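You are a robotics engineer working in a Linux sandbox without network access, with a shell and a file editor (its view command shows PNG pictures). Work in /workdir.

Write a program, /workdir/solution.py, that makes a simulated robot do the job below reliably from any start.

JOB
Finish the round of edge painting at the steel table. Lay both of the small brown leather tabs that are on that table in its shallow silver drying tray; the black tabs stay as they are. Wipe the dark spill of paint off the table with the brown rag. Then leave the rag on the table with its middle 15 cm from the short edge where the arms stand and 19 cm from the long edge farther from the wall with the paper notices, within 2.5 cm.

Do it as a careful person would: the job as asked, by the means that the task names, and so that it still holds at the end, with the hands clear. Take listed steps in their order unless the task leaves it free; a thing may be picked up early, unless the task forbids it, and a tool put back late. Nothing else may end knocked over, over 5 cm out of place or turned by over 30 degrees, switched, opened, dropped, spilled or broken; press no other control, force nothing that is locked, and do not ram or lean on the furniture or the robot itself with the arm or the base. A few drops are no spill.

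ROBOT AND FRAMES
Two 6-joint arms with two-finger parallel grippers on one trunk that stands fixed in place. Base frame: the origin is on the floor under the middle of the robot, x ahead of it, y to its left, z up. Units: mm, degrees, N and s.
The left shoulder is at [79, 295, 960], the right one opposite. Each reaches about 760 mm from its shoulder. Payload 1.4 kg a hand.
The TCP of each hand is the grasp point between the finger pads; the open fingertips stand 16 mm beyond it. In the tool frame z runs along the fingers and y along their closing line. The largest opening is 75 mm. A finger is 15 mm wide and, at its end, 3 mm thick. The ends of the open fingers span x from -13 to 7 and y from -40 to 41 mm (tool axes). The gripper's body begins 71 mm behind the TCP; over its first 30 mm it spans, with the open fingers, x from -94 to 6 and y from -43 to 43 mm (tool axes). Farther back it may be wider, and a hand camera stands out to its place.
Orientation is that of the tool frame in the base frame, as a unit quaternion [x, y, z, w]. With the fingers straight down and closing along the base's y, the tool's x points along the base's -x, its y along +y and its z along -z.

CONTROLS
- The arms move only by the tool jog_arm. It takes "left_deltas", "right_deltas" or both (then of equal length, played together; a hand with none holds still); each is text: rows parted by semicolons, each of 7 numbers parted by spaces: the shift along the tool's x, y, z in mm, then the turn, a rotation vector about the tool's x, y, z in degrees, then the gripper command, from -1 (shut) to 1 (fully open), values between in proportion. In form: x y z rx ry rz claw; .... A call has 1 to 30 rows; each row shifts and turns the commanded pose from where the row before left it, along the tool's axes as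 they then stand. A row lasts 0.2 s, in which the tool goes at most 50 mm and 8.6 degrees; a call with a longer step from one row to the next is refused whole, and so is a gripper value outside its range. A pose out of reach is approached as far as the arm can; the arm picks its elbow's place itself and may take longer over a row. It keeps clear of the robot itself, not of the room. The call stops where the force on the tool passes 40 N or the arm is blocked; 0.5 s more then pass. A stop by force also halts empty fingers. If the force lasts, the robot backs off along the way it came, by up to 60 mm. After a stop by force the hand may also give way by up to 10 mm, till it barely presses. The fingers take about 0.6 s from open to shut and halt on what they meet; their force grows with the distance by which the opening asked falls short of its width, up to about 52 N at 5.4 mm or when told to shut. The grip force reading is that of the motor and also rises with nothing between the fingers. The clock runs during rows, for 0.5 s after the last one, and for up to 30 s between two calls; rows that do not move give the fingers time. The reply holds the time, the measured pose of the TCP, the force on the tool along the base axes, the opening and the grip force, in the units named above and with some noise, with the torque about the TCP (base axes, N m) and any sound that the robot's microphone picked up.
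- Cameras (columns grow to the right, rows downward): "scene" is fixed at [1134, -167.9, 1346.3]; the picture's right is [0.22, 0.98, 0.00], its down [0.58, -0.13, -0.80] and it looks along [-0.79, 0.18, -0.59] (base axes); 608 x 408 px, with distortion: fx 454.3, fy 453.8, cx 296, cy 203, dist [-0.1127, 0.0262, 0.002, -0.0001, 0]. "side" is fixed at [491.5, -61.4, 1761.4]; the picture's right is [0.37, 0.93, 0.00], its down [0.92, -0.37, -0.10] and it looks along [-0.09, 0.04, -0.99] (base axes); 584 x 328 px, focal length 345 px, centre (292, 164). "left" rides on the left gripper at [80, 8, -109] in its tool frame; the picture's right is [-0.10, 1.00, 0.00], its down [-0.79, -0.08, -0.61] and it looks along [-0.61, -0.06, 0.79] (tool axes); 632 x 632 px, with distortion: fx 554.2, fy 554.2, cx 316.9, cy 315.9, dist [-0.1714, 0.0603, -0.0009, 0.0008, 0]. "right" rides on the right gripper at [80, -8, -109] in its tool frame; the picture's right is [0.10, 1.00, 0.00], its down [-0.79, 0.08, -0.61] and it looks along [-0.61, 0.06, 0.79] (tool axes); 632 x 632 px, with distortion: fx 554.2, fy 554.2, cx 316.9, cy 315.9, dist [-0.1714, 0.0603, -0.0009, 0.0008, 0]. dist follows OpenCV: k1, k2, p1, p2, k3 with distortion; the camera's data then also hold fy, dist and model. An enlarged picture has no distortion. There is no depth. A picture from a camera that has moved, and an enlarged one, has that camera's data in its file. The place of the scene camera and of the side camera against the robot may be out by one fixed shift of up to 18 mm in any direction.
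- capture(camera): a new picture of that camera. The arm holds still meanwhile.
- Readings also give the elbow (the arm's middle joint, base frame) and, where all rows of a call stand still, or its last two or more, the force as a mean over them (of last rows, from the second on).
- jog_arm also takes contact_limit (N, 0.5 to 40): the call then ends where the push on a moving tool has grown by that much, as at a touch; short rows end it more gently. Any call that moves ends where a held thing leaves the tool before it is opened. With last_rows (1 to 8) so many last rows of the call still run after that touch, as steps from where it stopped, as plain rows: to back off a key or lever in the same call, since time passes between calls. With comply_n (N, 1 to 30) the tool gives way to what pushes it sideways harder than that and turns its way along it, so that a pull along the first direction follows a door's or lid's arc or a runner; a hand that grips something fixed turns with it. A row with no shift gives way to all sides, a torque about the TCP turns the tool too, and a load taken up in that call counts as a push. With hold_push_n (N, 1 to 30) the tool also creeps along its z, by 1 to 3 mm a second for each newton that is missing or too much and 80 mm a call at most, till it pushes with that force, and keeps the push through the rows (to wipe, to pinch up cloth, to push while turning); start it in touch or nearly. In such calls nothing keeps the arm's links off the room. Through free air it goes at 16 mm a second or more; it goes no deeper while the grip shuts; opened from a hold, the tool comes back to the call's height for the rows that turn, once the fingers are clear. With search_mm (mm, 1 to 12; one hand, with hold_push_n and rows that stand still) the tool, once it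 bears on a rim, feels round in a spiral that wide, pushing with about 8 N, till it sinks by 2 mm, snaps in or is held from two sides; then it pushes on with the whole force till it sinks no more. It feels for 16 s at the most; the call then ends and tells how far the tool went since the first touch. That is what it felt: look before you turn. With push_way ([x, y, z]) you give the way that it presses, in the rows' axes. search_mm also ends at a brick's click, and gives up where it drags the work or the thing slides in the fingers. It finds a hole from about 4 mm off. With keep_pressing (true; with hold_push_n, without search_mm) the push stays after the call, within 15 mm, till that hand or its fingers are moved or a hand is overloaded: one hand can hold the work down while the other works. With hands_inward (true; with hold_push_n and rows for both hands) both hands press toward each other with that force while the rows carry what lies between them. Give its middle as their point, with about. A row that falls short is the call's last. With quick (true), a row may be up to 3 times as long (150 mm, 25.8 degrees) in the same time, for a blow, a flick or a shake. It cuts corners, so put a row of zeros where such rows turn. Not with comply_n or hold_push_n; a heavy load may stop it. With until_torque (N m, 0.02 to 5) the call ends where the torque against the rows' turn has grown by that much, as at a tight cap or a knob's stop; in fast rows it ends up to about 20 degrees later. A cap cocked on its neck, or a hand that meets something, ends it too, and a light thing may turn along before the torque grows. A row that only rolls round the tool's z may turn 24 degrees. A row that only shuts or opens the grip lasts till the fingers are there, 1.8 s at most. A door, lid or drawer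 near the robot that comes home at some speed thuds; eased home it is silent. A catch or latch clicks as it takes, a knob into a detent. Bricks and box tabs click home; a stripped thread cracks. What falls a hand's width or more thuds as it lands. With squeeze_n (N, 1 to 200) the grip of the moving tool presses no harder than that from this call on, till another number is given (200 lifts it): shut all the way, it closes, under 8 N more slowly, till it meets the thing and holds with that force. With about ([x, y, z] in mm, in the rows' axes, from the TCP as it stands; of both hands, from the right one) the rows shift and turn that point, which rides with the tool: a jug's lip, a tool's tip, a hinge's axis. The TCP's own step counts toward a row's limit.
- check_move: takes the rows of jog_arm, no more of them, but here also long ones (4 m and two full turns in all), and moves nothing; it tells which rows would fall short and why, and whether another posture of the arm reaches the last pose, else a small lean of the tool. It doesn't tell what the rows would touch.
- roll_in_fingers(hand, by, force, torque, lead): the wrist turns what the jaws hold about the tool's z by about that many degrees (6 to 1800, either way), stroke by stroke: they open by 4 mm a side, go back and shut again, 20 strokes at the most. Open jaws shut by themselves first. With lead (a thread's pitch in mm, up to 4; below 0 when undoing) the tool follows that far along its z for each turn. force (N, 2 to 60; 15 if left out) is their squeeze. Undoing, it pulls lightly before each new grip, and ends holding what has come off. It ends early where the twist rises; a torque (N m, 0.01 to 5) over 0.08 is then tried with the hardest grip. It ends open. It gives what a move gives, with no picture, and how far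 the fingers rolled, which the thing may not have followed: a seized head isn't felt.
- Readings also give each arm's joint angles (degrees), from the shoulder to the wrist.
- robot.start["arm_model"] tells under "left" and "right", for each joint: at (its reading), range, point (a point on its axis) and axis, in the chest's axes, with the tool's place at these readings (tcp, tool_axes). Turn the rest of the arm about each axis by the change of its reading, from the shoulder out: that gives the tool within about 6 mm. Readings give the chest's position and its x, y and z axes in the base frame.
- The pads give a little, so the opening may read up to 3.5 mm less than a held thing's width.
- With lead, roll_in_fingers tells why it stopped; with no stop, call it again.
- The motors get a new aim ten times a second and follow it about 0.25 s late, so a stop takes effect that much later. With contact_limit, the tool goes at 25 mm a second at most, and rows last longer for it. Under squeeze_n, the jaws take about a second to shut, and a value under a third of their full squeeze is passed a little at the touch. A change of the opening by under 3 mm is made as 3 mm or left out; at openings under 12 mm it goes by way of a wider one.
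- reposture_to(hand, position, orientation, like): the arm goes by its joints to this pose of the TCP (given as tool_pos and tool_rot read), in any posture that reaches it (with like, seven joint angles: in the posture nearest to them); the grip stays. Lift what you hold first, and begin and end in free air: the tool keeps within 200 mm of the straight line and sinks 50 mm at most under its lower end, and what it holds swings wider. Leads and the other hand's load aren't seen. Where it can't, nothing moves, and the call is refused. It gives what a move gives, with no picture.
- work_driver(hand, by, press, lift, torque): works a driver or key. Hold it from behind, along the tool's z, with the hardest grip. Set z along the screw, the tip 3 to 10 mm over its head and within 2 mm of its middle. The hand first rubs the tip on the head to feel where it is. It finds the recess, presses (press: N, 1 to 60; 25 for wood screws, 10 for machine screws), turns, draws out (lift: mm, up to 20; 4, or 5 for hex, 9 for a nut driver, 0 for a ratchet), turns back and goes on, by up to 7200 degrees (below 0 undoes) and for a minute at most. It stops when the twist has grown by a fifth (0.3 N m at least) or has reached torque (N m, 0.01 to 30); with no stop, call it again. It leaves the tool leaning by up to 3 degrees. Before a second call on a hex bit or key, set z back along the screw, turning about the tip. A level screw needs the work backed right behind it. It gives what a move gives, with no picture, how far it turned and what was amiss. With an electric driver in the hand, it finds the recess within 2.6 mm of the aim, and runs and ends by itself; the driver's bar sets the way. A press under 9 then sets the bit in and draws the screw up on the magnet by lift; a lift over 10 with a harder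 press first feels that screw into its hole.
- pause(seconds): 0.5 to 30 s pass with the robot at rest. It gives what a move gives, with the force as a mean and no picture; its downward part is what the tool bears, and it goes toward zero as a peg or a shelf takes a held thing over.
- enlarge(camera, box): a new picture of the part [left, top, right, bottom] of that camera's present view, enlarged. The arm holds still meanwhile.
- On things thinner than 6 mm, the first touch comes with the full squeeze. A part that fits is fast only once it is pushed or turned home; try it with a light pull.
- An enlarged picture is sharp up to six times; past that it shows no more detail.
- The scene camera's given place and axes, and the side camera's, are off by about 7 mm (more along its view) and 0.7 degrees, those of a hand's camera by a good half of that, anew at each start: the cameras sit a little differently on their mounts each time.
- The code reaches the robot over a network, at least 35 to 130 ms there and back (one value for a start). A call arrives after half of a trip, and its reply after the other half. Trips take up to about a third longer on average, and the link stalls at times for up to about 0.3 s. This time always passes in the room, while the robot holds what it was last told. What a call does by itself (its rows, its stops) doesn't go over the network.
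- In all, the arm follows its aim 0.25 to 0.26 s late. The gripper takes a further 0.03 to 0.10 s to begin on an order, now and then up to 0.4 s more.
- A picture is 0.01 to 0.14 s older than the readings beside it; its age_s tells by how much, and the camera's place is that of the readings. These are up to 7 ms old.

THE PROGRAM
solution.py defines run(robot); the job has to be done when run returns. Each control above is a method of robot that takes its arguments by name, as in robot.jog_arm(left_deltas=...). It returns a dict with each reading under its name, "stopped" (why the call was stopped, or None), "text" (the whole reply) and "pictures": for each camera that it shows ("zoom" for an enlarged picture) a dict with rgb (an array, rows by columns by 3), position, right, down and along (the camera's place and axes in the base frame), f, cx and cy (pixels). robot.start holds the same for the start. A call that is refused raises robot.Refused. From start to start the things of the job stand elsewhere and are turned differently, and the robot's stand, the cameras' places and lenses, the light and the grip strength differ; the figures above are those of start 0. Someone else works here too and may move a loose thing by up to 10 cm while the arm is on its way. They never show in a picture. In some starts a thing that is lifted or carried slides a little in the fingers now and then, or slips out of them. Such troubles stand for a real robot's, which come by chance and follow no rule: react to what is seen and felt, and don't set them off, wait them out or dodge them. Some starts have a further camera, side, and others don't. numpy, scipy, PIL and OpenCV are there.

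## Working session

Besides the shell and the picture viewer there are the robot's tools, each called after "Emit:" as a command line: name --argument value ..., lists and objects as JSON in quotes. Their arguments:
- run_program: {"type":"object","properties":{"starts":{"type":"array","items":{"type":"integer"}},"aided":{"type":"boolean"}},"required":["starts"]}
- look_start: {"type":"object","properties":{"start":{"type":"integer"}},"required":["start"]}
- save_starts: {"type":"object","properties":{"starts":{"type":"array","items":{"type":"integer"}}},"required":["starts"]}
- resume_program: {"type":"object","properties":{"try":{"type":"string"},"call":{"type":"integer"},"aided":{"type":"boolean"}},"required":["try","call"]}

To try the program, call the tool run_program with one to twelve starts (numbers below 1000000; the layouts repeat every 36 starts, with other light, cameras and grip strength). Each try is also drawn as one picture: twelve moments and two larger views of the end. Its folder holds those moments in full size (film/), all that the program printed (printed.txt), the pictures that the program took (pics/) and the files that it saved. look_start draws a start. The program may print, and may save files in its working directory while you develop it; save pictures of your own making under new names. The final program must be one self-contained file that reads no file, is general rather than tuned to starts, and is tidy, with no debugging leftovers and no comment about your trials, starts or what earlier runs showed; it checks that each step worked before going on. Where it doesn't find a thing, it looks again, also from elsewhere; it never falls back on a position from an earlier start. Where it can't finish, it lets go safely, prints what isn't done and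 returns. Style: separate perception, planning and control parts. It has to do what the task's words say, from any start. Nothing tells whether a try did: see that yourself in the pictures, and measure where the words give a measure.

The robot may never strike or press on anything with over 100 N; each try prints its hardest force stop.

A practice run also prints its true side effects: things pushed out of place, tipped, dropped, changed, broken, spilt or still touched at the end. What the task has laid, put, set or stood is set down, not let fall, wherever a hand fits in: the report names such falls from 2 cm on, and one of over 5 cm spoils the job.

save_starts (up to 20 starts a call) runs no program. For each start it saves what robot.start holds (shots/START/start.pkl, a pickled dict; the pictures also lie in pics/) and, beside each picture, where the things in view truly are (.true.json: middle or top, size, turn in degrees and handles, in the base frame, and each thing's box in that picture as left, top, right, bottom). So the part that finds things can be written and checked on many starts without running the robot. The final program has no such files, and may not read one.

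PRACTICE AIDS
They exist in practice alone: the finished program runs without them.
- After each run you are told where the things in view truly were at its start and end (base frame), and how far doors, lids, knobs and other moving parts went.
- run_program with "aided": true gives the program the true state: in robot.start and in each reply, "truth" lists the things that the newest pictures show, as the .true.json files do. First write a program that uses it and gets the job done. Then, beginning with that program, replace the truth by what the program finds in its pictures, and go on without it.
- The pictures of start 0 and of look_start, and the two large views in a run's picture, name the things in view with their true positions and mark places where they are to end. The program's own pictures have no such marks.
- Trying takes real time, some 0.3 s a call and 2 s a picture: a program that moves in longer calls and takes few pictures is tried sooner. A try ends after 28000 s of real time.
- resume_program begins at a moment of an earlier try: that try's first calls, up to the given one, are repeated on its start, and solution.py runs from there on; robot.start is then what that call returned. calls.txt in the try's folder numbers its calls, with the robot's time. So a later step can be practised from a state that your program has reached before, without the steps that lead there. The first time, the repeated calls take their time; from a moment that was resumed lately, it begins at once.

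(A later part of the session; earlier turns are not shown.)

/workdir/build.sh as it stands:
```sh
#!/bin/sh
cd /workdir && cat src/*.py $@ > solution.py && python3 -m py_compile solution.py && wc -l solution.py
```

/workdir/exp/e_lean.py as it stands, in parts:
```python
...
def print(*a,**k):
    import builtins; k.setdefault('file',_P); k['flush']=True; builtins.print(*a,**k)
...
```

Emit:
run_program --starts '[18888,18444]' --aided true

```text
start 18888: the program ran to its end; ended at 204 s after 294 calls; force stops 0; side effects: none; picture: runs/079_start18888/film.png
truly, at the start (base frame, mm): leather tab middle [442.0, -135.0, 751.0], turned -90.0 degrees; drying tray middle [650.0, -295.0, 758.0], turned 0.0 degrees; leather tab middle [472.0, -65.0, 751.0], turned -90.0 degrees; wiping rag middle [486.0, 93.0, 760.0], its own corners [[407.0, 137.0, 759.0], [412.0, 41.0, 762.0], [560.0, 20.0, 757.0], [552.0, 113.0, 760.0]], 39% lying open; steel table top [980.0, 30.0, 750.0], turned -90.0 degrees; pink paint box flap middle [414.0, -202.0, 807.0], turned to -0.0 degrees (shut 0.0, open 115.0); edge paint box middle [410.0, -244.0, 788.0], turned -95.0 degrees; pink box roller middle [408.0, -274.0, 794.0], turned to 0.0 degrees (shut 0.0, open 360.0); round bamboo stand middle [424.0, -249.0, 759.0], turned -90.0 degrees; leather tab middle [390.0, -118.0, 751.0], turned -58.0 degrees; leather tab middle [475.0, -168.0, 755.0], turned -63.0 degrees; leather tab middle [469.0, -146.0, 754.0], turned -45.0 degrees; leather tab middle [473.0, -132.0, 753.0], turned -13.0 degrees; leather tab middle [484.0, -156.0, 752.0], turned 20.0 degrees; leather tab middle [482.0, -126.0, 759.0], turned 2.0 degrees; leather tab middle [479.0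, -128.0, 755.0], turned -7.0 degrees
truly, at the end (base frame, mm): leather tab middle [694.0, -297.0, 753.0], turned -96.0 degrees; drying tray middle [653.0, -295.0, 758.0], turned 0.0 degrees; leather tab middle [622.0, -296.0, 753.0], turned 179.0 degrees; wiping rag middle [486.0, 93.0, 760.0], its own corners [[407.0, 137.0, 759.0], [412.0, 41.0, 762.0], [560.0, 20.0, 757.0], [552.0, 113.0, 760.0]], 39% lying open; steel table top [980.0, 30.0, 750.0], turned -90.0 degrees; pink box roller middle [408.0, -274.0, 794.0], turned to 0.0 degrees (shut 0.0, open 360.0); edge paint box middle [410.0, -244.0, 788.0], turned -95.0 degrees; pink paint box flap middle [414.0, -202.0, 807.0], turned to -0.0 degrees (shut 0.0, open 115.0); round bamboo stand middle [424.0, -249.0, 759.0], turned -90.0 degrees; leather tab middle [390.0, -118.0, 751.0], turned -58.0 degrees; leather tab middle [494.0, -187.0, 755.0], turned -35.0 degrees; leather tab middle [475.0, -168.0, 755.0], turned -63.0 degrees; leather tab middle [510.0, -194.0, 761.0], turned 11.0 degrees; leather tab middle [489.0, -173.0, 752.0], turned 10.0 degrees; leather tab middle [523.0, -196.0, 759.0], turned -12.0 degrees; leather tab middle [469.0, -146.0, 754.0], turned -45.0 degrees
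truly, parts that move: pink paint box flap turns from 0 (shut) to 115 (open) degrees: -0 at the start, -0 to -0 on the way, -0 at the end; pink box roller turns from 0 (shut) to 360 (open) degrees: 0 at the start, 0 to 0 on the way, 0 at the end
Done.
t 203.6 calls 294

start 18444: the program ran to its end; ended at 225 s after 288 calls; force stops 0; side effects: none; picture: runs/079_start18444/film.png
truly, at the start (base frame, mm): leather tab middle [442.0, -135.0, 751.0], turned -90.0 degrees; drying tray middle [650.0, -295.0, 758.0], turned 0.0 degrees; leather tab middle [466.0, -58.0, 751.0], turned 145.0 degrees; wiping rag middle [486.0, 93.0, 760.0], its own corners [[407.0, 137.0, 759.0], [412.0, 41.0, 762.0], [560.0, 20.0, 757.0], [552.0, 113.0, 760.0]], 39% lying open; steel table top [980.0, 30.0, 750.0], turned -90.0 degrees; pink box roller middle [408.0, -274.0, 794.0], turned to 0.0 degrees (shut 0.0, open 360.0); leather tab middle [374.0, -43.0, 751.0], turned -88.0 degrees; leather tab middle [396.0, -36.0, 751.0], turned -66.0 degrees; leather tab middle [420.0, -47.0, 751.0], turned -68.0 degrees; edge paint box middle [410.0, -244.0, 788.0], turned -95.0 degrees; leather tab middle [489.0, -23.0, 751.0], turned -40.0 degrees; pink paint box flap middle [414.0, -202.0, 807.0], turned to -0.0 degrees (shut 0.0, open 115.0); round bamboo stand middle [424.0, -249.0, 759.0], turned -90.0 degrees; leather tab middle [497.0, -36.0, 753.0], turned -79.0 degrees; leather tab middle [390.0, -118.0, 751.0], turned -58.0 degrees; leather tab middle [520.0, -25.0, 752.0], turned 75.0 degrees
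truly, at the end (base frame, mm): leather tab middle [674.0, -290.0, 753.0], turned -89.0 degrees; drying tray middle [650.0, -295.0, 758.0], turned 0.0 degrees; leather tab middle [604.0, -295.0, 753.0], turned 179.0 degrees; wiping rag middle [486.0, 93.0, 760.0], its own corners [[407.0, 137.0, 759.0], [412.0, 41.0, 762.0], [560.0, 20.0, 757.0], [552.0, 113.0, 760.0]], 39% lying open; steel table top [980.0, 30.0, 750.0], turned -90.0 degrees; pink box roller middle [408.0, -274.0, 794.0], turned to 0.0 degrees (shut 0.0, open 360.0); edge paint box middle [410.0, -244.0, 788.0], turned -95.0 degrees; pink paint box flap middle [414.0, -202.0, 807.0], turned to -0.0 degrees (shut 0.0, open 115.0); round bamboo stand middle [424.0, -249.0, 759.0], turned -90.0 degrees; leather tab middle [390.0, -118.0, 751.0], turned -58.0 degrees; leather tab middle [494.0, -187.0, 755.0], turned -35.0 degrees; leather tab middle [475.0, -168.0, 755.0], turned -63.0 degrees; leather tab middle [510.0, -194.0, 761.0], turned 11.0 degrees; leather tab middle [489.0, -173.0, 752.0], turned 10.0 degrees; leather tab middle [505.0, -187.0, 751.0], turned -1.0 degrees; leather tab middle [523.0, -196.0, 759.0], turned -12.0 degrees
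truly, parts that move: pink box roller turns from 0 (shut) to 360 (open) degrees: 0 at the start, 0 to 0 on the way, 0 at the end; pink paint box flap turns from 0 (shut) to 115 (open) degrees: -0 at the start, -0 to -0 on the way, -0 at the end
Done.
t 225.2 calls 288
```

```bash
cd /workdir; cp exp/final_076.py solution.py; grep -h "DOWN\|TROUBLE" runs/079_*/trace.txt
```

```text
[133  110.6] DOWN tip [ 604.1 -294.1  756.9] lag [ 1.1 -1.6  4.9] gap 25.2 lean 18 (-0,2,42|-1,-8|650.0) (-1,2,39|-1,-9|650.0) (1,2,36|-2,-10|650.0) (-1,2,29|-1,-8|650.0) (-0,3,25|-2,-7|650.0) (0,1,23|-2,-9|650.0) (-0,2,19|-2,-9|650.0) (0,2,15|-3,-9|650.0) (-1,3,12|-2,-7|650.0 G) (-1,2,12|-2,-9|650.0) (-1,3,10|-2,-9|650.0) (-2,3,6|-1,-8|650.0) (-2,2,4|0,-8|650.0) (-1,2,4|0,-10|650.0) (-1,3,3|1,-13|650.0) (-1,3,2|0,-14|650.0) (1,3,5|-1,-3|650.0) (1,3,7|-1,-5|650.0)
[277  214.5] DOWN tip [ 669.  -290.3  760.6] lag [1.8 0.  7.1] gap 40.9 lean 37 (-1,1,41|0,-8|650.0) (0,1,38|-1,-9|650.0) (1,2,35|-2,-10|650.0) (-0,1,30|-2,-9|650.0) (0,1,28|-3,-11|650.0) (-1,1,24|-2,-12|650.0) (-2,0,17|-1,-8|650.0) (-3,0,12|1,-6|650.0) (-1,1,13|-1,-6|650.0 G) (-1,1,10|-0,-6|650.0) (-3,1,7|2,-5|650.0) (-1,1,3|1,-4|650.0) (-1,0,1|1,-4|650.0) (1,1,0|-0,-6|650.0) (3,1,1|-4,-10|650.0) (4,1,-0|-8,-11|650.0) (5,2,-0|-12,-13|650.0) (0,1,0|-8,-1|650.0) (-3,1,0|-2,1|650.0) (4,1,12|-3,-8|650.0) (3,2,11|-2,-7|650.0)
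[131   98.0] DOWN tip [ 623.7 -300.4  768.5] lag [2.7 0.3 5.2] gap 25.3 lean 19 (1,-1,39|-4,-8|650.0) (-1,-1,31|-2,-4|650.0) (-1,-0,28|0,-5|650.0) (-0,-1,25|2,-6|650.0) (3,-1,19|-0,-4|650.0) (5,-1,19|-4,-8|650.0) (2,-1,11|-3,-4|650.0) (2,-1,10|-3,-3|650.0 G) (2,-1,9|-3,-5|650.0) (2,-1,9|-3,-8|650.0) (2,-1,9|-3,-10|650.0) (2,-1,10|-3,-1|650.0) (-1,-0,10|-0,2|650.0) (3,-1,18|-2,-5|650.0) (4,-1,19|-3,-5|650.0)
[283  193.8] DOWN tip [ 693.7 -299.2  776.6] lag [1.8 1.2 6.1] gap 40.6 lean 37 (-1,0,43|1,-8|650.0) (-0,0,39|0,-8|650.0) (2,0,36|-3,-9|650.0) (-3,-1,26|-0,-3|650.0) (-1,1,26|-0,-7|650.0) (-2,0,18|1,-3|650.0) (-1,0,15|1,-4|650.0) (-1,0,16|1,-5|650.0) (-1,0,16|1,-6|650.0) (1,0,15|-1,-7|650.0) (4,0,16|-4,-8|650.0 G) (4,0,16|-4,-10|650.0) (5,0,16|-5,-13|650.0) (8,1,16|-9,-15|654.0) (8,0,17|-8,-1|654.0) (7,1,17|-7,0|653.0) (4,1,17|-3,2|653.0) (5,1,26|-1,-6|653.0) (6,1,27|-2,-6|653.0)
```

```bash
cd /workdir; ./build.sh; awk 'length>120' solution.py | wc -l; cp solution.py exp/final_080.py; rm -rf exp/src_080; cp -r src exp/src_080; python3 -m pyflakes solution.py 2>&1 | head; grep -n -i "truth\|open(\|pickle\|trial" solution.py; python3 -c "print([(s,s%36) for s in range(22500,22500+111*12,111)])"; ls runs | sed 's/.*start//' | sort -n | uniq | awk '$1>=20000' | wc -l
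```

```text
1364 solution.py
0
python3.13: No module named pyflakes
[(22500, 0), (22611, 3), (22722, 6), (22833, 9), (22944, 12), (23055, 15), (23166, 18), (23277, 21), (23388, 24), (23499, 27), (23610, 30), (23721, 33)]
0
```

Emit:
run_program --starts '[22500,22611,22722,22833,22944,23055,23166,23277,23388,23499,23610,23721]'

```text
start 22500: the program ran to its end; ended at 339 s after 363 calls; force stops 0; side effects: none; picture: runs/080_start22500/film.png
truly, at the start (base frame, mm): leather tab middle [392.0, -85.0, 751.0], turned -90.0 degrees; drying tray middle [600.0, -245.0, 758.0], turned 0.0 degrees; leather tab middle [410.0, -10.0, 751.0], turned 156.0 degrees; wiping rag middle [436.0, 143.0, 760.0], its own corners [[357.0, 187.0, 759.0], [362.0, 91.0, 762.0], [510.0, 70.0, 757.0], [502.0, 163.0, 760.0]], 39% lying open; steel table top [930.0, 80.0, 750.0], turned -90.0 degrees; pink paint box flap middle [364.0, -152.0, 807.0], turned to -0.0 degrees (shut 0.0, open 115.0); edge paint box middle [360.0, -194.0, 788.0], turned -95.0 degrees; pink box roller middle [358.0, -224.0, 794.0], turned to 0.0 degrees (shut 0.0, open 360.0); leather tab middle [340.0, -68.0, 751.0], turned -58.0 degrees; round bamboo stand middle [374.0, -199.0, 759.0], turned -90.0 degrees; leather tab middle [347.0, 14.0, 751.0], turned -66.0 degrees; leather tab middle [419.0, -96.0, 754.0], turned -45.0 degrees; leather tab middle [425.0, -118.0, 755.0], turned -63.0 degrees; leather tab middle [439.0, 27.0, 751.0], turned -40.0 degrees; leather tab middle [324.0, 7.0, 751.0], turned -88.0 degrees; leather tab middle [370.0, 3.0, 751.0], turned -68.0 degrees
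truly, at the end (base frame, mm): leather tab middle [630.0, -254.0, 753.0], turned -91.0 degrees; drying tray middle [600.0, -245.0, 758.0], turned 0.0 degrees; leather tab middle [566.0, -252.0, 753.0], turned -173.0 degrees; wiping rag middle [447.0, 272.0, 760.0], its own corners [[374.0, 321.0, 760.0], [372.0, 221.0, 761.0], [516.0, 199.0, 766.0], [515.0, 290.0, 759.0]], 40% lying open; steel table top [930.0, 80.0, 750.0], turned -90.0 degrees; pink box roller middle [358.0, -224.0, 794.0], turned to 0.0 degrees (shut 0.0, open 360.0); edge paint box middle [360.0, -194.0, 788.0], turned -95.0 degrees; round bamboo stand middle [374.0, -199.0, 759.0], turned -90.0 degrees; pink paint box flap middle [364.0, -152.0, 807.0], turned to -0.0 degrees (shut 0.0, open 115.0); leather tab middle [444.0, -137.0, 755.0], turned -35.0 degrees; leather tab middle [460.0, -144.0, 761.0], turned 11.0 degrees; leather tab middle [470.0, -153.0, 753.0], turned 18.0 degrees; leather tab middle [484.0, -164.0, 753.0], turned -30.0 degrees; leather tab middle [425.0, -118.0, 755.0], turned -63.0 degrees; leather tab middle [473.0, -146.0, 759.0], turned -12.0 degrees; leather tab middle [475.0, -136.0, 755.0], turned -127.0 degrees
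truly, parts that move: pink paint box flap turns from 0 (shut) to 115 (open) degrees: -0 at the start, -0 to -0 on the way, -0 at the end; pink box roller turns from 0 (shut) to 360 (open) degrees: 0 at the start, 0 to 0 on the way, 0 at the end
Done.

start 22611: the program ran to its end; ended at 338 s after 350 calls; force stops 0; side effects: none; picture: runs/080_start22611/film.png
truly, at the start (base frame, mm): leather tab middle [329.0, -135.0, 751.0], turned 94.0 degrees; drying tray middle [550.0, -295.0, 758.0], turned 0.0 degrees; leather tab middle [372.0, -65.0, 751.0], turned -90.0 degrees; wiping rag middle [386.0, 93.0, 760.0], its own corners [[307.0, 137.0, 759.0], [312.0, 41.0, 762.0], [460.0, 20.0, 757.0], [452.0, 113.0, 760.0]], 39% lying open; steel table top [880.0, 30.0, 750.0], turned -90.0 degrees; pink paint box flap middle [314.0, -202.0, 807.0], turned to -0.0 degrees (shut 0.0, open 115.0); leather tab middle [382.0, -126.0, 759.0], turned 2.0 degrees; leather tab middle [393.0, -149.0, 759.0], turned -43.0 degrees; leather tab middle [369.0, -146.0, 754.0], turned -45.0 degrees; leather tab middle [391.0, -145.0, 756.0], turned 31.0 degrees; leather tab middle [379.0, -128.0, 755.0], turned -7.0 degrees; leather tab middle [375.0, -168.0, 755.0], turned -63.0 degrees; leather tab middle [393.0, -125.0, 756.0], turned 56.0 degrees; leather tab middle [373.0, -132.0, 753.0], turned -13.0 degrees; leather tab middle [384.0, -156.0, 752.0], turned 20.0 degrees; leather tab middle [380.0, -140.0, 751.0], turned 13.0 degrees
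truly, at the end (base frame, mm): leather tab middle [584.0, -291.0, 753.0], turned -1.0 degrees; drying tray middle [550.0, -295.0, 758.0], turned 0.0 degrees; leather tab middle [511.0, -297.0, 753.0], turned 178.0 degrees; wiping rag middle [400.0, 218.0, 760.0], its own corners [[328.0, 267.0, 760.0], [324.0, 167.0, 761.0], [468.0, 143.0, 763.0], [468.0, 235.0, 759.0]], 40% lying open; steel table top [880.0, 30.0, 750.0], turned -90.0 degrees; pink box roller middle [308.0, -274.0, 794.0], turned to 0.0 degrees (shut 0.0, open 360.0); edge paint box middle [310.0, -244.0, 788.0], turned -95.0 degrees; pink paint box flap middle [314.0, -202.0, 807.0], turned to -0.0 degrees (shut 0.0, open 115.0); round bamboo stand middle [324.0, -249.0, 759.0], turned -90.0 degrees; leather tab middle [410.0, -194.0, 761.0], turned 11.0 degrees; leather tab middle [394.0, -186.0, 755.0], turned -35.0 degrees; leather tab middle [420.0, -203.0, 753.0], turned 18.0 degrees; leather tab middle [434.0, -214.0, 753.0], turned -30.0 degrees; leather tab middle [423.0, -196.0, 759.0], turned -12.0 degrees; leather tab middle [375.0, -168.0, 755.0], turned -63.0 degrees; leather tab middle [389.0, -173.0, 752.0], turned 10.0 degrees
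truly, parts that move: pink paint box flap turns from 0 (shut) to 115 (open) degrees: -0 at the start, -0 to -0 on the way, -0 at the end; pink box roller turns from 0 (shut) to 360 (open) degrees: 0 at the start, 0 to 0 on the way, 0 at the end
Done.

start 22722: the program ran to its end; ended at 347 s after 408 calls; force stops 0; side effects: none; picture: runs/080_start22722/film.png
truly, at the start (base frame, mm): leather tab middle [442.0, -35.0, 751.0], turned -90.0 degrees; drying tray middle [650.0, -195.0, 758.0], turned 0.0 degrees; leather tab middle [472.0, 35.0, 751.0], turned -90.0 degrees; wiping rag middle [486.0, 193.0, 760.0], its own corners [[407.0, 237.0, 759.0], [412.0, 141.0, 762.0], [560.0, 120.0, 757.0], [552.0, 213.0, 760.0]], 39% lying open; steel table top [980.0, 130.0, 750.0], turned -90.0 degrees; leather tab middle [374.0, 57.0, 751.0], turned -88.0 degrees; leather tab middle [396.0, 64.0, 751.0], turned -66.0 degrees; leather tab middle [420.0, 53.0, 751.0], turned -68.0 degrees; leather tab middle [497.0, 64.0, 753.0], turned -79.0 degrees; leather tab middle [520.0, 75.0, 752.0], turned 75.0 degrees; leather tab middle [549.0, 126.0, 751.0], turned -45.0 degrees; leather tab middle [532.0, 80.0, 754.0], turned 33.0 degrees; leather tab middle [390.0, -18.0, 751.0], turned -58.0 degrees; leather tab middle [515.0, 52.0, 751.0], turned -96.0 degrees; leather tab middle [476.0, -2.0, 754.0], turned 37.0 degrees; leather tab middle [491.0, 6.0, 758.0], turned 54.0 degrees
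truly, at the end (base frame, mm): leather tab middle [611.0, -198.0, 753.0], turned -84.0 degrees; drying tray middle [650.0, -195.0, 758.0], turned 0.0 degrees; leather tab middle [683.0, -194.0, 753.0], turned -171.0 degrees; wiping rag middle [494.0, 324.0, 760.0], its own corners [[421.0, 372.0, 759.0], [419.0, 272.0, 761.0], [565.0, 251.0, 761.0], [561.0, 343.0, 759.0]], 40% lying open; steel table top [980.0, 130.0, 750.0], turned -90.0 degrees; pink box roller middle [408.0, -174.0, 794.0], turned to 0.0 degrees (shut 0.0, open 360.0); edge paint box middle [410.0, -144.0, 788.0], turned -95.0 degrees; round bamboo stand middle [424.0, -148.0, 759.0], turned -90.0 degrees; pink paint box flap middle [414.0, -102.0, 807.0], turned to -0.0 degrees (shut 0.0, open 115.0); leather tab middle [374.0, 57.0, 751.0], turned -88.0 degrees; leather tab middle [396.0, 64.0, 751.0], turned -66.0 degrees
truly, parts that move: pink box roller turns from 0 (shut) to 360 (open) degrees: 0 at the start, 0 to 0 on the way, 0 at the end; pink paint box flap turns from 0 (shut) to 115 (open) degrees: -0 at the start, -0 to -0 on the way, -0 at the end
Done.

start 22833: the program ran to its end; ended at 336 s after 367 calls; force stops 0; side effects: none; picture: runs/080_start22833/film.png
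truly, at the start (base frame, mm): leather tab middle [372.0, -31.0, 751.0], turned -72.0 degrees; drying tray middle [600.0, -195.0, 758.0], turned 0.0 degrees; leather tab middle [422.0, 35.0, 751.0], turned -90.0 degrees; wiping rag middle [436.0, 193.0, 760.0], its own corners [[357.0, 237.0, 759.0], [362.0, 141.0, 762.0], [510.0, 120.0, 757.0], [502.0, 213.0, 760.0]], 39% lying open; steel table top [930.0, 130.0, 750.0], turned -90.0 degrees; pink paint box flap middle [364.0, -102.0, 807.0], turned to -0.0 degrees (shut 0.0, open 115.0); edge paint box middle [360.0, -144.0, 788.0], turned -95.0 degrees; pink box roller middle [358.0, -174.0, 794.0], turned to 0.0 degrees (shut 0.0, open 360.0); leather tab middle [340.0, -18.0, 751.0], turned -58.0 degrees; round bamboo stand middle [374.0, -149.0, 759.0], turned -90.0 degrees; leather tab middle [419.0, -46.0, 754.0], turned -45.0 degrees; leather tab middle [425.0, -68.0, 755.0], turned -63.0 degrees; leather tab middle [423.0, -32.0, 753.0], turned -13.0 degrees; leather tab middle [432.0, -26.0, 759.0], turned 2.0 degrees; leather tab middle [429.0, -28.0, 755.0], turned -7.0 degrees; leather tab middle [434.0, -56.0, 752.0], turned 20.0 degrees
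truly, at the end (base frame, mm): leather tab middle [567.0, -192.0, 753.0], turned -166.0 degrees; drying tray middle [601.0, -195.0, 758.0], turned 0.0 degrees; leather tab middle [635.0, -195.0, 753.0], turned -168.0 degrees; wiping rag middle [443.0, 322.0, 760.0], its own corners [[369.0, 371.0, 760.0], [368.0, 271.0, 761.0], [511.0, 249.0, 766.0], [511.0, 339.0, 759.0]], 40% lying open; steel table top [930.0, 130.0, 750.0], turned -90.0 degrees; pink box roller middle [358.0, -174.0, 794.0], turned to 0.0 degrees (shut 0.0, open 360.0); edge paint box middle [360.0, -144.0, 788.0], turned -95.0 degrees; round bamboo stand middle [374.0, -149.0, 759.0], turned -90.0 degrees; pink paint box flap middle [364.0, -102.0, 807.0], turned to -0.0 degrees (shut 0.0, open 115.0); leather tab middle [347.0, 64.0, 751.0], turned -66.0 degrees; leather tab middle [324.0, 57.0, 751.0], turned -88.0 degrees; leather tab middle [460.0, -94.0, 761.0], turned 11.0 degrees; leather tab middle [484.0, -114.0, 753.0], turned -30.0 degrees; leather tab middle [444.0, -86.0, 755.0], turned -35.0 degrees; leather tab middle [470.0, -103.0, 753.0], turned 18.0 degrees; leather tab middle [499.0, 125.0, 751.0], turned -44.0 degrees
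truly, parts that move: pink paint box flap turns from 0 (shut) to 115 (open) degrees: -0 at the start, -0 to -0 on the way, -0 at the end; pink box roller turns from 0 (shut) to 360 (open) degrees: 0 at the start, 0 to 0 on the way, 0 at the end
Done.

start 22944: the program ran to its end; ended at 353 s after 397 calls; force stops 0; side effects: none; picture: runs/080_start22944/film.png
truly, at the start (base frame, mm): leather tab middle [442.0, -135.0, 751.0], turned -90.0 degrees; drying tray middle [650.0, -295.0, 758.0], turned 0.0 degrees; leather tab middle [466.0, -58.0, 751.0], turned 145.0 degrees; wiping rag middle [486.0, 93.0, 760.0], its own corners [[407.0, 137.0, 759.0], [412.0, 41.0, 762.0], [560.0, 20.0, 757.0], [552.0, 113.0, 760.0]], 39% lying open; steel table top [980.0, 30.0, 750.0], turned -90.0 degrees; leather tab middle [374.0, -43.0, 751.0], turned -88.0 degrees; leather tab middle [396.0, -36.0, 751.0], turned -66.0 degrees; leather tab middle [420.0, -47.0, 751.0], turned -68.0 degrees; pink box roller middle [408.0, -274.0, 794.0], turned to 0.0 degrees (shut 0.0, open 360.0); leather tab middle [489.0, -23.0, 751.0], turned -40.0 degrees; leather tab middle [497.0, -36.0, 753.0], turned -79.0 degrees; edge paint box middle [410.0, -244.0, 788.0], turned -95.0 degrees; leather tab middle [390.0, -118.0, 751.0], turned -58.0 degrees; leather tab middle [520.0, -25.0, 752.0], turned 75.0 degrees; leather tab middle [549.0, 26.0, 751.0], turned -45.0 degrees; leather tab middle [532.0, -20.0, 754.0], turned 33.0 degrees
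truly, at the end (base frame, mm): leather tab middle [642.0, -294.0, 753.0], turned -91.0 degrees; drying tray middle [650.0, -295.0, 758.0], turned 0.0 degrees; leather tab middle [600.0, -293.0, 753.0], turned 179.0 degrees; wiping rag middle [496.0, 220.0, 760.0], its own corners [[424.0, 269.0, 759.0], [422.0, 167.0, 761.0], [567.0, 147.0, 764.0], [563.0, 239.0, 759.0]], 40% lying open; steel table top [980.0, 30.0, 750.0], turned -90.0 degrees; pink box roller middle [408.0, -274.0, 794.0], turned to 0.0 degrees (shut 0.0, open 360.0); edge paint box middle [410.0, -244.0, 788.0], turned -95.0 degrees; pink paint box flap middle [414.0, -202.0, 807.0], turned to -0.0 degrees (shut 0.0, open 115.0); round bamboo stand middle [424.0, -249.0, 759.0], turned -90.0 degrees; leather tab middle [390.0, -118.0, 751.0], turned -58.0 degrees; leather tab middle [494.0, -187.0, 755.0], turned -35.0 degrees; leather tab middle [475.0, -168.0, 755.0], turned -63.0 degrees; leather tab middle [510.0, -194.0, 761.0], turned 11.0 degrees; leather tab middle [489.0, -173.0, 752.0], turned 10.0 degrees; leather tab middle [520.0, -203.0, 753.0], turned 18.0 degrees; leather tab middle [523.0, -196.0, 759.0], turned -12.0 degrees
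truly, parts that move: pink box roller turns from 0 (shut) to 360 (open) degrees: 0 at the start, 0 to 0 on the way, 0 at the end; pink paint box flap turns from 0 (shut) to 115 (open) degrees: -0 at the start, -0 to -0 on the way, -0 at the end
Done.

start 23055: the program ran to its end; ended at 361 s after 351 calls; force stops 0; side effects: none; picture: runs/080_start23055/film.png
truly, at the start (base frame, mm): leather tab middle [324.0, -137.0, 751.0], turned 134.0 degrees; drying tray middle [550.0, -295.0, 758.0], turned 0.0 degrees; leather tab middle [372.0, -65.0, 751.0], turned -90.0 degrees; wiping rag middle [386.0, 93.0, 760.0], its own corners [[307.0, 137.0, 759.0], [312.0, 41.0, 762.0], [460.0, 20.0, 757.0], [452.0, 113.0, 760.0]], 39% lying open; steel table top [880.0, 30.0, 750.0], turned -90.0 degrees; pink paint box flap middle [314.0, -202.0, 807.0], turned to -0.0 degrees (shut 0.0, open 115.0); edge paint box middle [310.0, -244.0, 788.0], turned -95.0 degrees; leather tab middle [290.0, -118.0, 751.0], turned -58.0 degrees; pink box roller middle [308.0, -274.0, 794.0], turned to 0.0 degrees (shut 0.0, open 360.0); leather tab middle [382.0, -126.0, 759.0], turned 2.0 degrees; leather tab middle [369.0, -146.0, 754.0], turned -45.0 degrees; leather tab middle [379.0, -128.0, 755.0], turned -7.0 degrees; leather tab middle [373.0, -132.0, 753.0], turned -13.0 degrees; leather tab middle [393.0, -149.0, 759.0], turned -43.0 degrees; leather tab middle [375.0, -168.0, 755.0], turned -63.0 degrees; leather tab middle [376.0, -102.0, 754.0], turned 37.0 degrees
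truly, at the end (base frame, mm): leather tab middle [580.0, -289.0, 753.0], turned -4.0 degrees; drying tray middle [550.0, -295.0, 758.0], turned 0.0 degrees; leather tab middle [512.0, -299.0, 753.0], turned 177.0 degrees; wiping rag middle [402.0, 221.0, 760.0], its own corners [[328.0, 268.0, 759.0], [327.0, 170.0, 765.0], [472.0, 147.0, 764.0], [470.0, 239.0, 759.0]], 40% lying open; steel table top [880.0, 30.0, 750.0], turned -90.0 degrees; pink box roller middle [308.0, -274.0, 794.0], turned to 0.0 degrees (shut 0.0, open 360.0); edge paint box middle [310.0, -244.0, 788.0], turned -95.0 degrees; pink paint box flap middle [314.0, -202.0, 807.0], turned to -0.0 degrees (shut 0.0, open 115.0); round bamboo stand middle [324.0, -249.0, 759.0], turned -90.0 degrees; leather tab middle [410.0, -194.0, 761.0], turned 11.0 degrees; leather tab middle [394.0, -186.0, 755.0], turned -35.0 degrees; leather tab middle [420.0, -203.0, 753.0], turned 18.0 degrees; leather tab middle [434.0, -214.0, 753.0], turned -30.0 degrees; leather tab middle [423.0, -196.0, 759.0], turned -12.0 degrees; leather tab middle [375.0, -168.0, 755.0], turned -63.0 degrees; leather tab middle [389.0, -173.0, 752.0], turned 10.0 degrees
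truly, parts that move: pink paint box flap turns from 0 (shut) to 115 (open) degrees: -0 at the start, -0 to -0 on the way, -0 at the end; pink box roller turns from 0 (shut) to 360 (open) degrees: 0 at the start, 0 to 0 on the way, 0 at the end
Done.

start 23166: the program ran to its end; ended at 355 s after 358 calls; force stops 0; side effects: none; picture: runs/080_start23166/film.png
truly, at the start (base frame, mm): leather tab middle [323.0, -75.0, 751.0], turned -168.0 degrees; drying tray middle [550.0, -245.0, 758.0], turned 0.0 degrees; leather tab middle [372.0, -15.0, 751.0], turned -90.0 degrees; wiping rag middle [386.0, 143.0, 760.0], its own corners [[307.0, 187.0, 759.0], [312.0, 91.0, 762.0], [460.0, 70.0, 757.0], [452.0, 163.0, 760.0]], 39% lying open; steel table top [880.0, 80.0, 750.0], turned -90.0 degrees; pink paint box flap middle [314.0, -152.0, 807.0], turned to -0.0 degrees (shut 0.0, open 115.0); leather tab middle [382.0, -76.0, 759.0], turned 2.0 degrees; leather tab middle [369.0, -96.0, 754.0], turned -45.0 degrees; leather tab middle [290.0, -68.0, 751.0], turned -58.0 degrees; edge paint box middle [310.0, -194.0, 788.0], turned -95.0 degrees; leather tab middle [379.0, -78.0, 755.0], turned -7.0 degrees; leather tab middle [373.0, -82.0, 753.0], turned -13.0 degrees; leather tab middle [393.0, -99.0, 759.0], turned -43.0 degrees; leather tab middle [376.0, -52.0, 754.0], turned 37.0 degrees; leather tab middle [375.0, -118.0, 755.0], turned -63.0 degrees; leather tab middle [391.0, -95.0, 756.0], turned 31.0 degrees
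truly, at the end (base frame, mm): leather tab middle [569.0, -242.0, 753.0], turned -176.0 degrees; drying tray middle [550.0, -245.0, 758.0], turned 0.0 degrees; leather tab middle [504.0, -243.0, 753.0], turned -175.0 degrees; wiping rag middle [395.0, 269.0, 760.0], its own corners [[323.0, 320.0, 760.0], [318.0, 221.0, 762.0], [463.0, 194.0, 763.0], [462.0, 286.0, 759.0]], 40% lying open; steel table top [880.0, 80.0, 750.0], turned -90.0 degrees; pink box roller middle [308.0, -224.0, 794.0], turned to 0.0 degrees (shut 0.0, open 360.0); edge paint box middle [310.0, -194.0, 788.0], turned -95.0 degrees; round bamboo stand middle [324.0, -199.0, 759.0], turned -90.0 degrees; pink paint box flap middle [314.0, -152.0, 807.0], turned to -0.0 degrees (shut 0.0, open 115.0); leather tab middle [410.0, -144.0, 761.0], turned 11.0 degrees; leather tab middle [434.0, -164.0, 753.0], turned -30.0 degrees; leather tab middle [420.0, -153.0, 753.0], turned 18.0 degrees; leather tab middle [394.0, -136.0, 755.0], turned -35.0 degrees; leather tab middle [423.0, -146.0, 759.0], turned -12.0 degrees; leather tab middle [375.0, -118.0, 755.0], turned -63.0 degrees; leather tab middle [436.0, -147.0, 751.0], turned -16.0 degrees
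truly, parts that move: pink paint box flap turns from 0 (shut) to 115 (open) degrees: -0 at the start, -0 to -0 on the way, -0 at the end; pink box roller turns from 0 (shut) to 360 (open) degrees: 0 at the start, 0 to 0 on the way, 0 at the end
Done.

start 23277: the program ran to its end; ended at 373 s after 399 calls; force stops 0; side effects: none; picture: runs/080_start23277/film.png
truly, at the start (base frame, mm): leather tab middle [392.0, -135.0, 751.0], turned -90.0 degrees; drying tray middle [600.0, -295.0, 758.0], turned 0.0 degrees; leather tab middle [422.0, -65.0, 751.0], turned -90.0 degrees; wiping rag middle [436.0, 93.0, 760.0], its own corners [[357.0, 137.0, 759.0], [362.0, 41.0, 762.0], [510.0, 20.0, 757.0], [502.0, 113.0, 760.0]], 39% lying open; steel table top [930.0, 30.0, 750.0], turned -90.0 degrees; pink paint box flap middle [364.0, -202.0, 807.0], turned to -0.0 degrees (shut 0.0, open 115.0); leather tab middle [340.0, -118.0, 751.0], turned -58.0 degrees; edge paint box middle [360.0, -244.0, 788.0], turned -95.0 degrees; pink box roller middle [358.0, -274.0, 794.0], turned to 0.0 degrees (shut 0.0, open 360.0); leather tab middle [324.0, -43.0, 751.0], turned -88.0 degrees; leather tab middle [346.0, -36.0, 751.0], turned -66.0 degrees; leather tab middle [370.0, -47.0, 751.0], turned -68.0 degrees; leather tab middle [419.0, -146.0, 754.0], turned -45.0 degrees; leather tab middle [432.0, -126.0, 759.0], turned 2.0 degrees; leather tab middle [423.0, -132.0, 753.0], turned -13.0 degrees; leather tab middle [429.0, -128.0, 755.0], turned -7.0 degrees
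truly, at the end (base frame, mm): leather tab middle [630.0, -295.0, 753.0], turned -90.0 degrees; drying tray middle [600.0, -295.0, 758.0], turned 0.0 degrees; leather tab middle [558.0, -294.0, 753.0], turned -177.0 degrees; wiping rag middle [452.0, 220.0, 760.0], its own corners [[377.0, 266.0, 759.0], [378.0, 167.0, 759.0], [527.0, 149.0, 757.0], [519.0, 241.0, 760.0]], 41% lying open; steel table top [930.0, 30.0, 750.0], turned -90.0 degrees; pink box roller middle [358.0, -274.0, 794.0], turned to 0.0 degrees (shut 0.0, open 360.0); edge paint box middle [360.0, -244.0, 788.0], turned -95.0 degrees; pink paint box flap middle [364.0, -202.0, 807.0], turned to -0.0 degrees (shut 0.0, open 115.0); round bamboo stand middle [374.0, -249.0, 759.0], turned -90.0 degrees; leather tab middle [444.0, -187.0, 755.0], turned -35.0 degrees; leather tab middle [460.0, -194.0, 761.0], turned 11.0 degrees; leather tab middle [425.0, -168.0, 755.0], turned -63.0 degrees; leather tab middle [470.0, -203.0, 753.0], turned 18.0 degrees; leather tab middle [484.0, -214.0, 753.0], turned -30.0 degrees; leather tab middle [473.0, -196.0, 759.0], turned -12.0 degrees; leather tab middle [340.0, -118.0, 751.0], turned -58.0 degrees
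truly, parts that move: pink paint box flap turns from 0 (shut) to 115 (open) degrees: -0 at the start, -0 to -0 on the way, -0 at the end; pink box roller turns from 0 (shut) to 360 (open) degrees: 0 at the start, 0 to 0 on the way, 0 at the end
Done.

start 23388: the program ran to its end; ended at 339 s after 381 calls; force stops 0; side effects: none; picture: runs/080_start23388/film.png
truly, at the start (base frame, mm): leather tab middle [442.0, -135.0, 751.0], turned -90.0 degrees; drying tray middle [650.0, -295.0, 758.0], turned 0.0 degrees; leather tab middle [472.0, -65.0, 751.0], turned -90.0 degrees; wiping rag middle [486.0, 93.0, 760.0], its own corners [[407.0, 137.0, 759.0], [412.0, 41.0, 762.0], [560.0, 20.0, 757.0], [552.0, 113.0, 760.0]], 39% lying open; steel table top [980.0, 30.0, 750.0], turned -90.0 degrees; pink paint box flap middle [414.0, -202.0, 807.0], turned to -0.0 degrees (shut 0.0, open 115.0); edge paint box middle [410.0, -244.0, 788.0], turned -95.0 degrees; pink box roller middle [408.0, -274.0, 794.0], turned to 0.0 degrees (shut 0.0, open 360.0); leather tab middle [390.0, -118.0, 751.0], turned -58.0 degrees; round bamboo stand middle [424.0, -249.0, 759.0], turned -90.0 degrees; leather tab middle [469.0, -146.0, 754.0], turned -45.0 degrees; leather tab middle [475.0, -168.0, 755.0], turned -63.0 degrees; leather tab middle [473.0, -132.0, 753.0], turned -13.0 degrees; leather tab middle [482.0, -126.0, 759.0], turned 2.0 degrees; leather tab middle [479.0, -128.0, 755.0], turned -7.0 degrees; leather tab middle [374.0, -43.0, 751.0], turned -88.0 degrees
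truly, at the end (base frame, mm): leather tab middle [681.0, -293.0, 753.0], turned -91.0 degrees; drying tray middle [651.0, -295.0, 758.0], turned 0.0 degrees; leather tab middle [625.0, -296.0, 753.0], turned -180.0 degrees; wiping rag middle [497.0, 222.0, 760.0], its own corners [[422.0, 268.0, 759.0], [422.0, 169.0, 762.0], [569.0, 151.0, 765.0], [564.0, 242.0, 759.0]], 40% lying open; steel table top [980.0, 30.0, 750.0], turned -90.0 degrees; pink box roller middle [408.0, -274.0, 794.0], turned to 0.0 degrees (shut 0.0, open 360.0); edge paint box middle [410.0, -244.0, 788.0], turned -95.0 degrees; pink paint box flap middle [414.0, -202.0, 807.0], turned to -0.0 degrees (shut 0.0, open 115.0); round bamboo stand middle [424.0, -249.0, 759.0], turned -90.0 degrees; leather tab middle [390.0, -118.0, 751.0], turned -58.0 degrees; leather tab middle [494.0, -187.0, 755.0], turned -35.0 degrees; leather tab middle [475.0, -168.0, 755.0], turned -63.0 degrees; leather tab middle [510.0, -194.0, 761.0], turned 11.0 degrees; leather tab middle [489.0, -173.0, 752.0], turned 10.0 degrees; leather tab middle [469.0, -146.0, 754.0], turned -45.0 degrees; leather tab middle [523.0, -196.0, 759.0], turned -12.0 degrees
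truly, parts that move: pink paint box flap turns from 0 (shut) to 115 (open) degrees: -0 at the start, -0 to -0 on the way, -0 at the end; pink box roller turns from 0 (shut) to 360 (open) degrees: 0 at the start, 0 to 0 on the way, 0 at the end
Done.

start 23499: the program ran to its end; ended at 411 s after 489 calls; force stops 0; side effects: none; picture: runs/080_start23499/film.png
truly, at the start (base frame, mm): leather tab middle [392.0, -135.0, 751.0], turned -90.0 degrees; drying tray middle [600.0, -295.0, 758.0], turned 0.0 degrees; leather tab middle [422.0, -65.0, 751.0], turned -90.0 degrees; wiping rag middle [436.0, 93.0, 760.0], its own corners [[357.0, 137.0, 759.0], [362.0, 41.0, 762.0], [510.0, 20.0, 757.0], [502.0, 113.0, 760.0]], 39% lying open; steel table top [930.0, 30.0, 750.0], turned -90.0 degrees; pink paint box flap middle [364.0, -202.0, 807.0], turned to -0.0 degrees (shut 0.0, open 115.0); leather tab middle [340.0, -118.0, 751.0], turned -58.0 degrees; leather tab middle [324.0, -43.0, 751.0], turned -88.0 degrees; leather tab middle [346.0, -36.0, 751.0], turned -66.0 degrees; leather tab middle [370.0, -47.0, 751.0], turned -68.0 degrees; edge paint box middle [360.0, -244.0, 788.0], turned -95.0 degrees; leather tab middle [419.0, -146.0, 754.0], turned -45.0 degrees; leather tab middle [432.0, -125.0, 759.0], turned 2.0 degrees; leather tab middle [426.0, -102.0, 754.0], turned 37.0 degrees; leather tab middle [423.0, -132.0, 753.0], turned -13.0 degrees; leather tab middle [429.0, -128.0, 755.0], turned -7.0 degrees
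truly, at the end (base frame, mm): leather tab middle [603.0, -294.0, 753.0], turned -95.0 degrees; drying tray middle [602.0, -295.0, 758.0], turned 0.0 degrees; leather tab middle [552.0, -294.0, 753.0], turned -178.0 degrees; wiping rag middle [436.0, 93.0, 760.0], its own corners [[357.0, 137.0, 759.0], [362.0, 41.0, 762.0], [510.0, 20.0, 757.0], [502.0, 113.0, 760.0]], 39% lying open; steel table top [930.0, 30.0, 750.0], turned -90.0 degrees; pink box roller middle [358.0, -274.0, 794.0], turned to 0.0 degrees (shut 0.0, open 360.0); edge paint box middle [360.0, -244.0, 788.0], turned -95.0 degrees; pink paint box flap middle [364.0, -202.0, 807.0], turned to -0.0 degrees (shut 0.0, open 115.0); round bamboo stand middle [374.0, -248.0, 759.0], turned -90.0 degrees; leather tab middle [444.0, -186.0, 755.0], turned -35.0 degrees; leather tab middle [460.0, -194.0, 761.0], turned 11.0 degrees; leather tab middle [425.0, -168.0, 755.0], turned -63.0 degrees; leather tab middle [470.0, -203.0, 753.0], turned 18.0 degrees; leather tab middle [484.0, -214.0, 753.0], turned -30.0 degrees; leather tab middle [473.0, -196.0, 759.0], turned -12.0 degrees; leather tab middle [340.0, -118.0, 751.0], turned -58.0 degrees
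truly, parts that move: pink paint box flap turns from 0 (shut) to 115 (open) degrees: -0 at the start, -0 to -0 on the way, -0 at the end; pink box roller turns from 0 (shut) to 360 (open) degrees: 0 at the start, 0 to 0 on the way, 0 at the end
Wiping: the rag is no longer under the hand.
Wiping: the rag is no longer under the hand.
Wiping: the rag is no longer under the hand.
Wiping: the rag is no longer under the hand.
Wiping: the rag is no longer under the hand.
Placing the rag: the rag is no longer under the hand.
Placing the rag: the rag is no longer under the hand.
Placing the rag: the rag is no longer under the hand.
Placing the rag: the rag is no longer under the hand.
Placing the rag: the rag is no longer under the hand.
Placing the rag: the rag is no longer under the hand.
Placing the rag: the rag is no longer under the hand.
Not done: the spill may not be wiped up fully; the rag may not lie at its place.

start 23610: the program ran to its end; ended at 332 s after 368 calls; force stops 0; side effects: none; picture: runs/080_start23610/film.png
truly, at the start (base frame, mm): leather tab middle [392.0, -85.0, 751.0], turned -90.0 degrees; drying tray middle [600.0, -245.0, 758.0], turned 0.0 degrees; leather tab middle [422.0, -15.0, 751.0], turned -90.0 degrees; wiping rag middle [436.0, 143.0, 760.0], its own corners [[357.0, 187.0, 759.0], [362.0, 91.0, 762.0], [510.0, 70.0, 757.0], [502.0, 163.0, 760.0]], 39% lying open; steel table top [930.0, 80.0, 750.0], turned -90.0 degrees; pink paint box flap middle [364.0, -152.0, 807.0], turned to -0.0 degrees (shut 0.0, open 115.0); edge paint box middle [360.0, -194.0, 788.0], turned -95.0 degrees; pink box roller middle [358.0, -224.0, 794.0], turned to 0.0 degrees (shut 0.0, open 360.0); leather tab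 middle [340.0, -68.0, 751.0], turned -58.0 degrees; leather tab middle [419.0, -96.0, 754.0], turned -45.0 degrees; round bamboo stand middle [374.0, -198.0, 759.0], turned -90.0 degrees; leather tab middle [425.0, -118.0, 755.0], turned -63.0 degrees; leather tab middle [423.0, -82.0, 753.0], turned -13.0 degrees; leather tab middle [432.0, -75.0, 759.0], turned 2.0 degrees; leather tab middle [429.0, -78.0, 755.0], turned -7.0 degrees; leather tab middle [324.0, 7.0, 751.0], turned -88.0 degrees
truly, at the end (base frame, mm): leather tab middle [637.0, -237.0, 753.0], turned -90.0 degrees; drying tray middle [600.0, -245.0, 758.0], turned 0.0 degrees; leather tab middle [561.0, -245.0, 753.0], turned -176.0 degrees; wiping rag middle [448.0, 268.0, 760.0], its own corners [[376.0, 318.0, 759.0], [371.0, 218.0, 761.0], [516.0, 193.0, 766.0], [516.0, 284.0, 759.0]], 40% lying open; steel table top [930.0, 80.0, 750.0], turned -90.0 degrees; pink box roller middle [358.0, -224.0, 794.0], turned to 0.0 degrees (shut 0.0, open 360.0); edge paint box middle [360.0, -194.0, 788.0], turned -95.0 degrees; round bamboo stand middle [374.0, -198.0, 759.0], turned -90.0 degrees; pink paint box flap middle [364.0, -152.0, 807.0], turned to -0.0 degrees (shut 0.0, open 115.0); leather tab middle [444.0, -136.0, 755.0], turned -35.0 degrees; leather tab middle [460.0, -144.0, 761.0], turned 11.0 degrees; leather tab middle [470.0, -153.0, 753.0], turned 18.0 degrees; leather tab middle [484.0, -164.0, 753.0], turned -30.0 degrees; leather tab middle [425.0, -118.0, 755.0], turned -63.0 degrees; leather tab middle [473.0, -146.0, 759.0], turned -12.0 degrees; leather tab middle [439.0, -123.0, 752.0], turned 10.0 degrees
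truly, parts that move: pink paint box flap turns from 0 (shut) to 115 (open) degrees: -0 at the start, -0 to -0 on the way, -0 at the end; pink box roller turns from 0 (shut) to 360 (open) degrees: 0 at the start, 0 to 0 on the way, 0 at the end
Done.

start 23721: the program ran to its end; ended at 332 s after 374 calls; force stops 0; side effects: none; picture: runs/080_start23721/film.png
truly, at the start (base frame, mm): leather tab middle [392.0, -85.0, 751.0], turned -90.0 degrees; drying tray middle [600.0, -245.0, 758.0], turned 0.0 degrees; leather tab middle [422.0, -15.0, 751.0], turned -90.0 degrees; wiping rag middle [436.0, 143.0, 760.0], its own corners [[357.0, 187.0, 759.0], [362.0, 91.0, 762.0], [510.0, 70.0, 757.0], [502.0, 163.0, 760.0]], 39% lying open; steel table top [930.0, 80.0, 750.0], turned -90.0 degrees; leather tab middle [347.0, 14.0, 751.0], turned -66.0 degrees; pink box roller middle [358.0, -224.0, 794.0], turned to 0.0 degrees (shut 0.0, open 360.0); leather tab middle [324.0, 7.0, 751.0], turned -88.0 degrees; leather tab middle [370.0, 3.0, 751.0], turned -68.0 degrees; leather tab middle [439.0, 27.0, 751.0], turned -40.0 degrees; leather tab middle [499.0, 76.0, 751.0], turned -45.0 degrees; leather tab middle [447.0, 14.0, 753.0], turned -79.0 degrees; leather tab middle [470.0, 25.0, 752.0], turned 75.0 degrees; leather tab middle [482.0, 30.0, 754.0], turned 33.0 degrees; edge paint box middle [360.0, -194.0, 788.0], turned -95.0 degrees; leather tab middle [519.0, 42.0, 758.0], turned 1.0 degrees
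truly, at the end (base frame, mm): leather tab middle [623.0, -245.0, 753.0], turned -89.0 degrees; drying tray middle [600.0, -245.0, 758.0], turned 0.0 degrees; leather tab middle [560.0, -254.0, 753.0], turned -178.0 degrees; wiping rag middle [448.0, 273.0, 760.0], its own corners [[374.0, 319.0, 759.0], [374.0, 218.0, 760.0], [521.0, 203.0, 761.0], [515.0, 295.0, 759.0]], 40% lying open; steel table top [930.0, 80.0, 750.0], turned -90.0 degrees; pink box roller middle [358.0, -224.0, 794.0], turned to 0.0 degrees (shut 0.0, open 360.0); edge paint box middle [360.0, -194.0, 788.0], turned -95.0 degrees; round bamboo stand middle [374.0, -199.0, 759.0], turned -90.0 degrees; pink paint box flap middle [364.0, -152.0, 807.0], turned to -0.0 degrees (shut 0.0, open 115.0); leather tab middle [444.0, -137.0, 755.0], turned -35.0 degrees; leather tab middle [460.0, -144.0, 761.0], turned 11.0 degrees; leather tab middle [470.0, -153.0, 753.0], turned 18.0 degrees; leather tab middle [484.0, -164.0, 753.0], turned -30.0 degrees; leather tab middle [425.0, -118.0, 755.0], turned -63.0 degrees; leather tab middle [473.0, -146.0, 759.0], turned -12.0 degrees; leather tab middle [439.0, -123.0, 752.0], turned 10.0 degrees
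truly, parts that move: pink box roller turns from 0 (shut) to 360 (open) degrees: 0 at the start, 0 to 0 on the way, 0 at the end; pink paint box flap turns from 0 (shut) to 115 (open) degrees: -0 at the start, -0 to -0 on the way, -0 at the end
Done.
```

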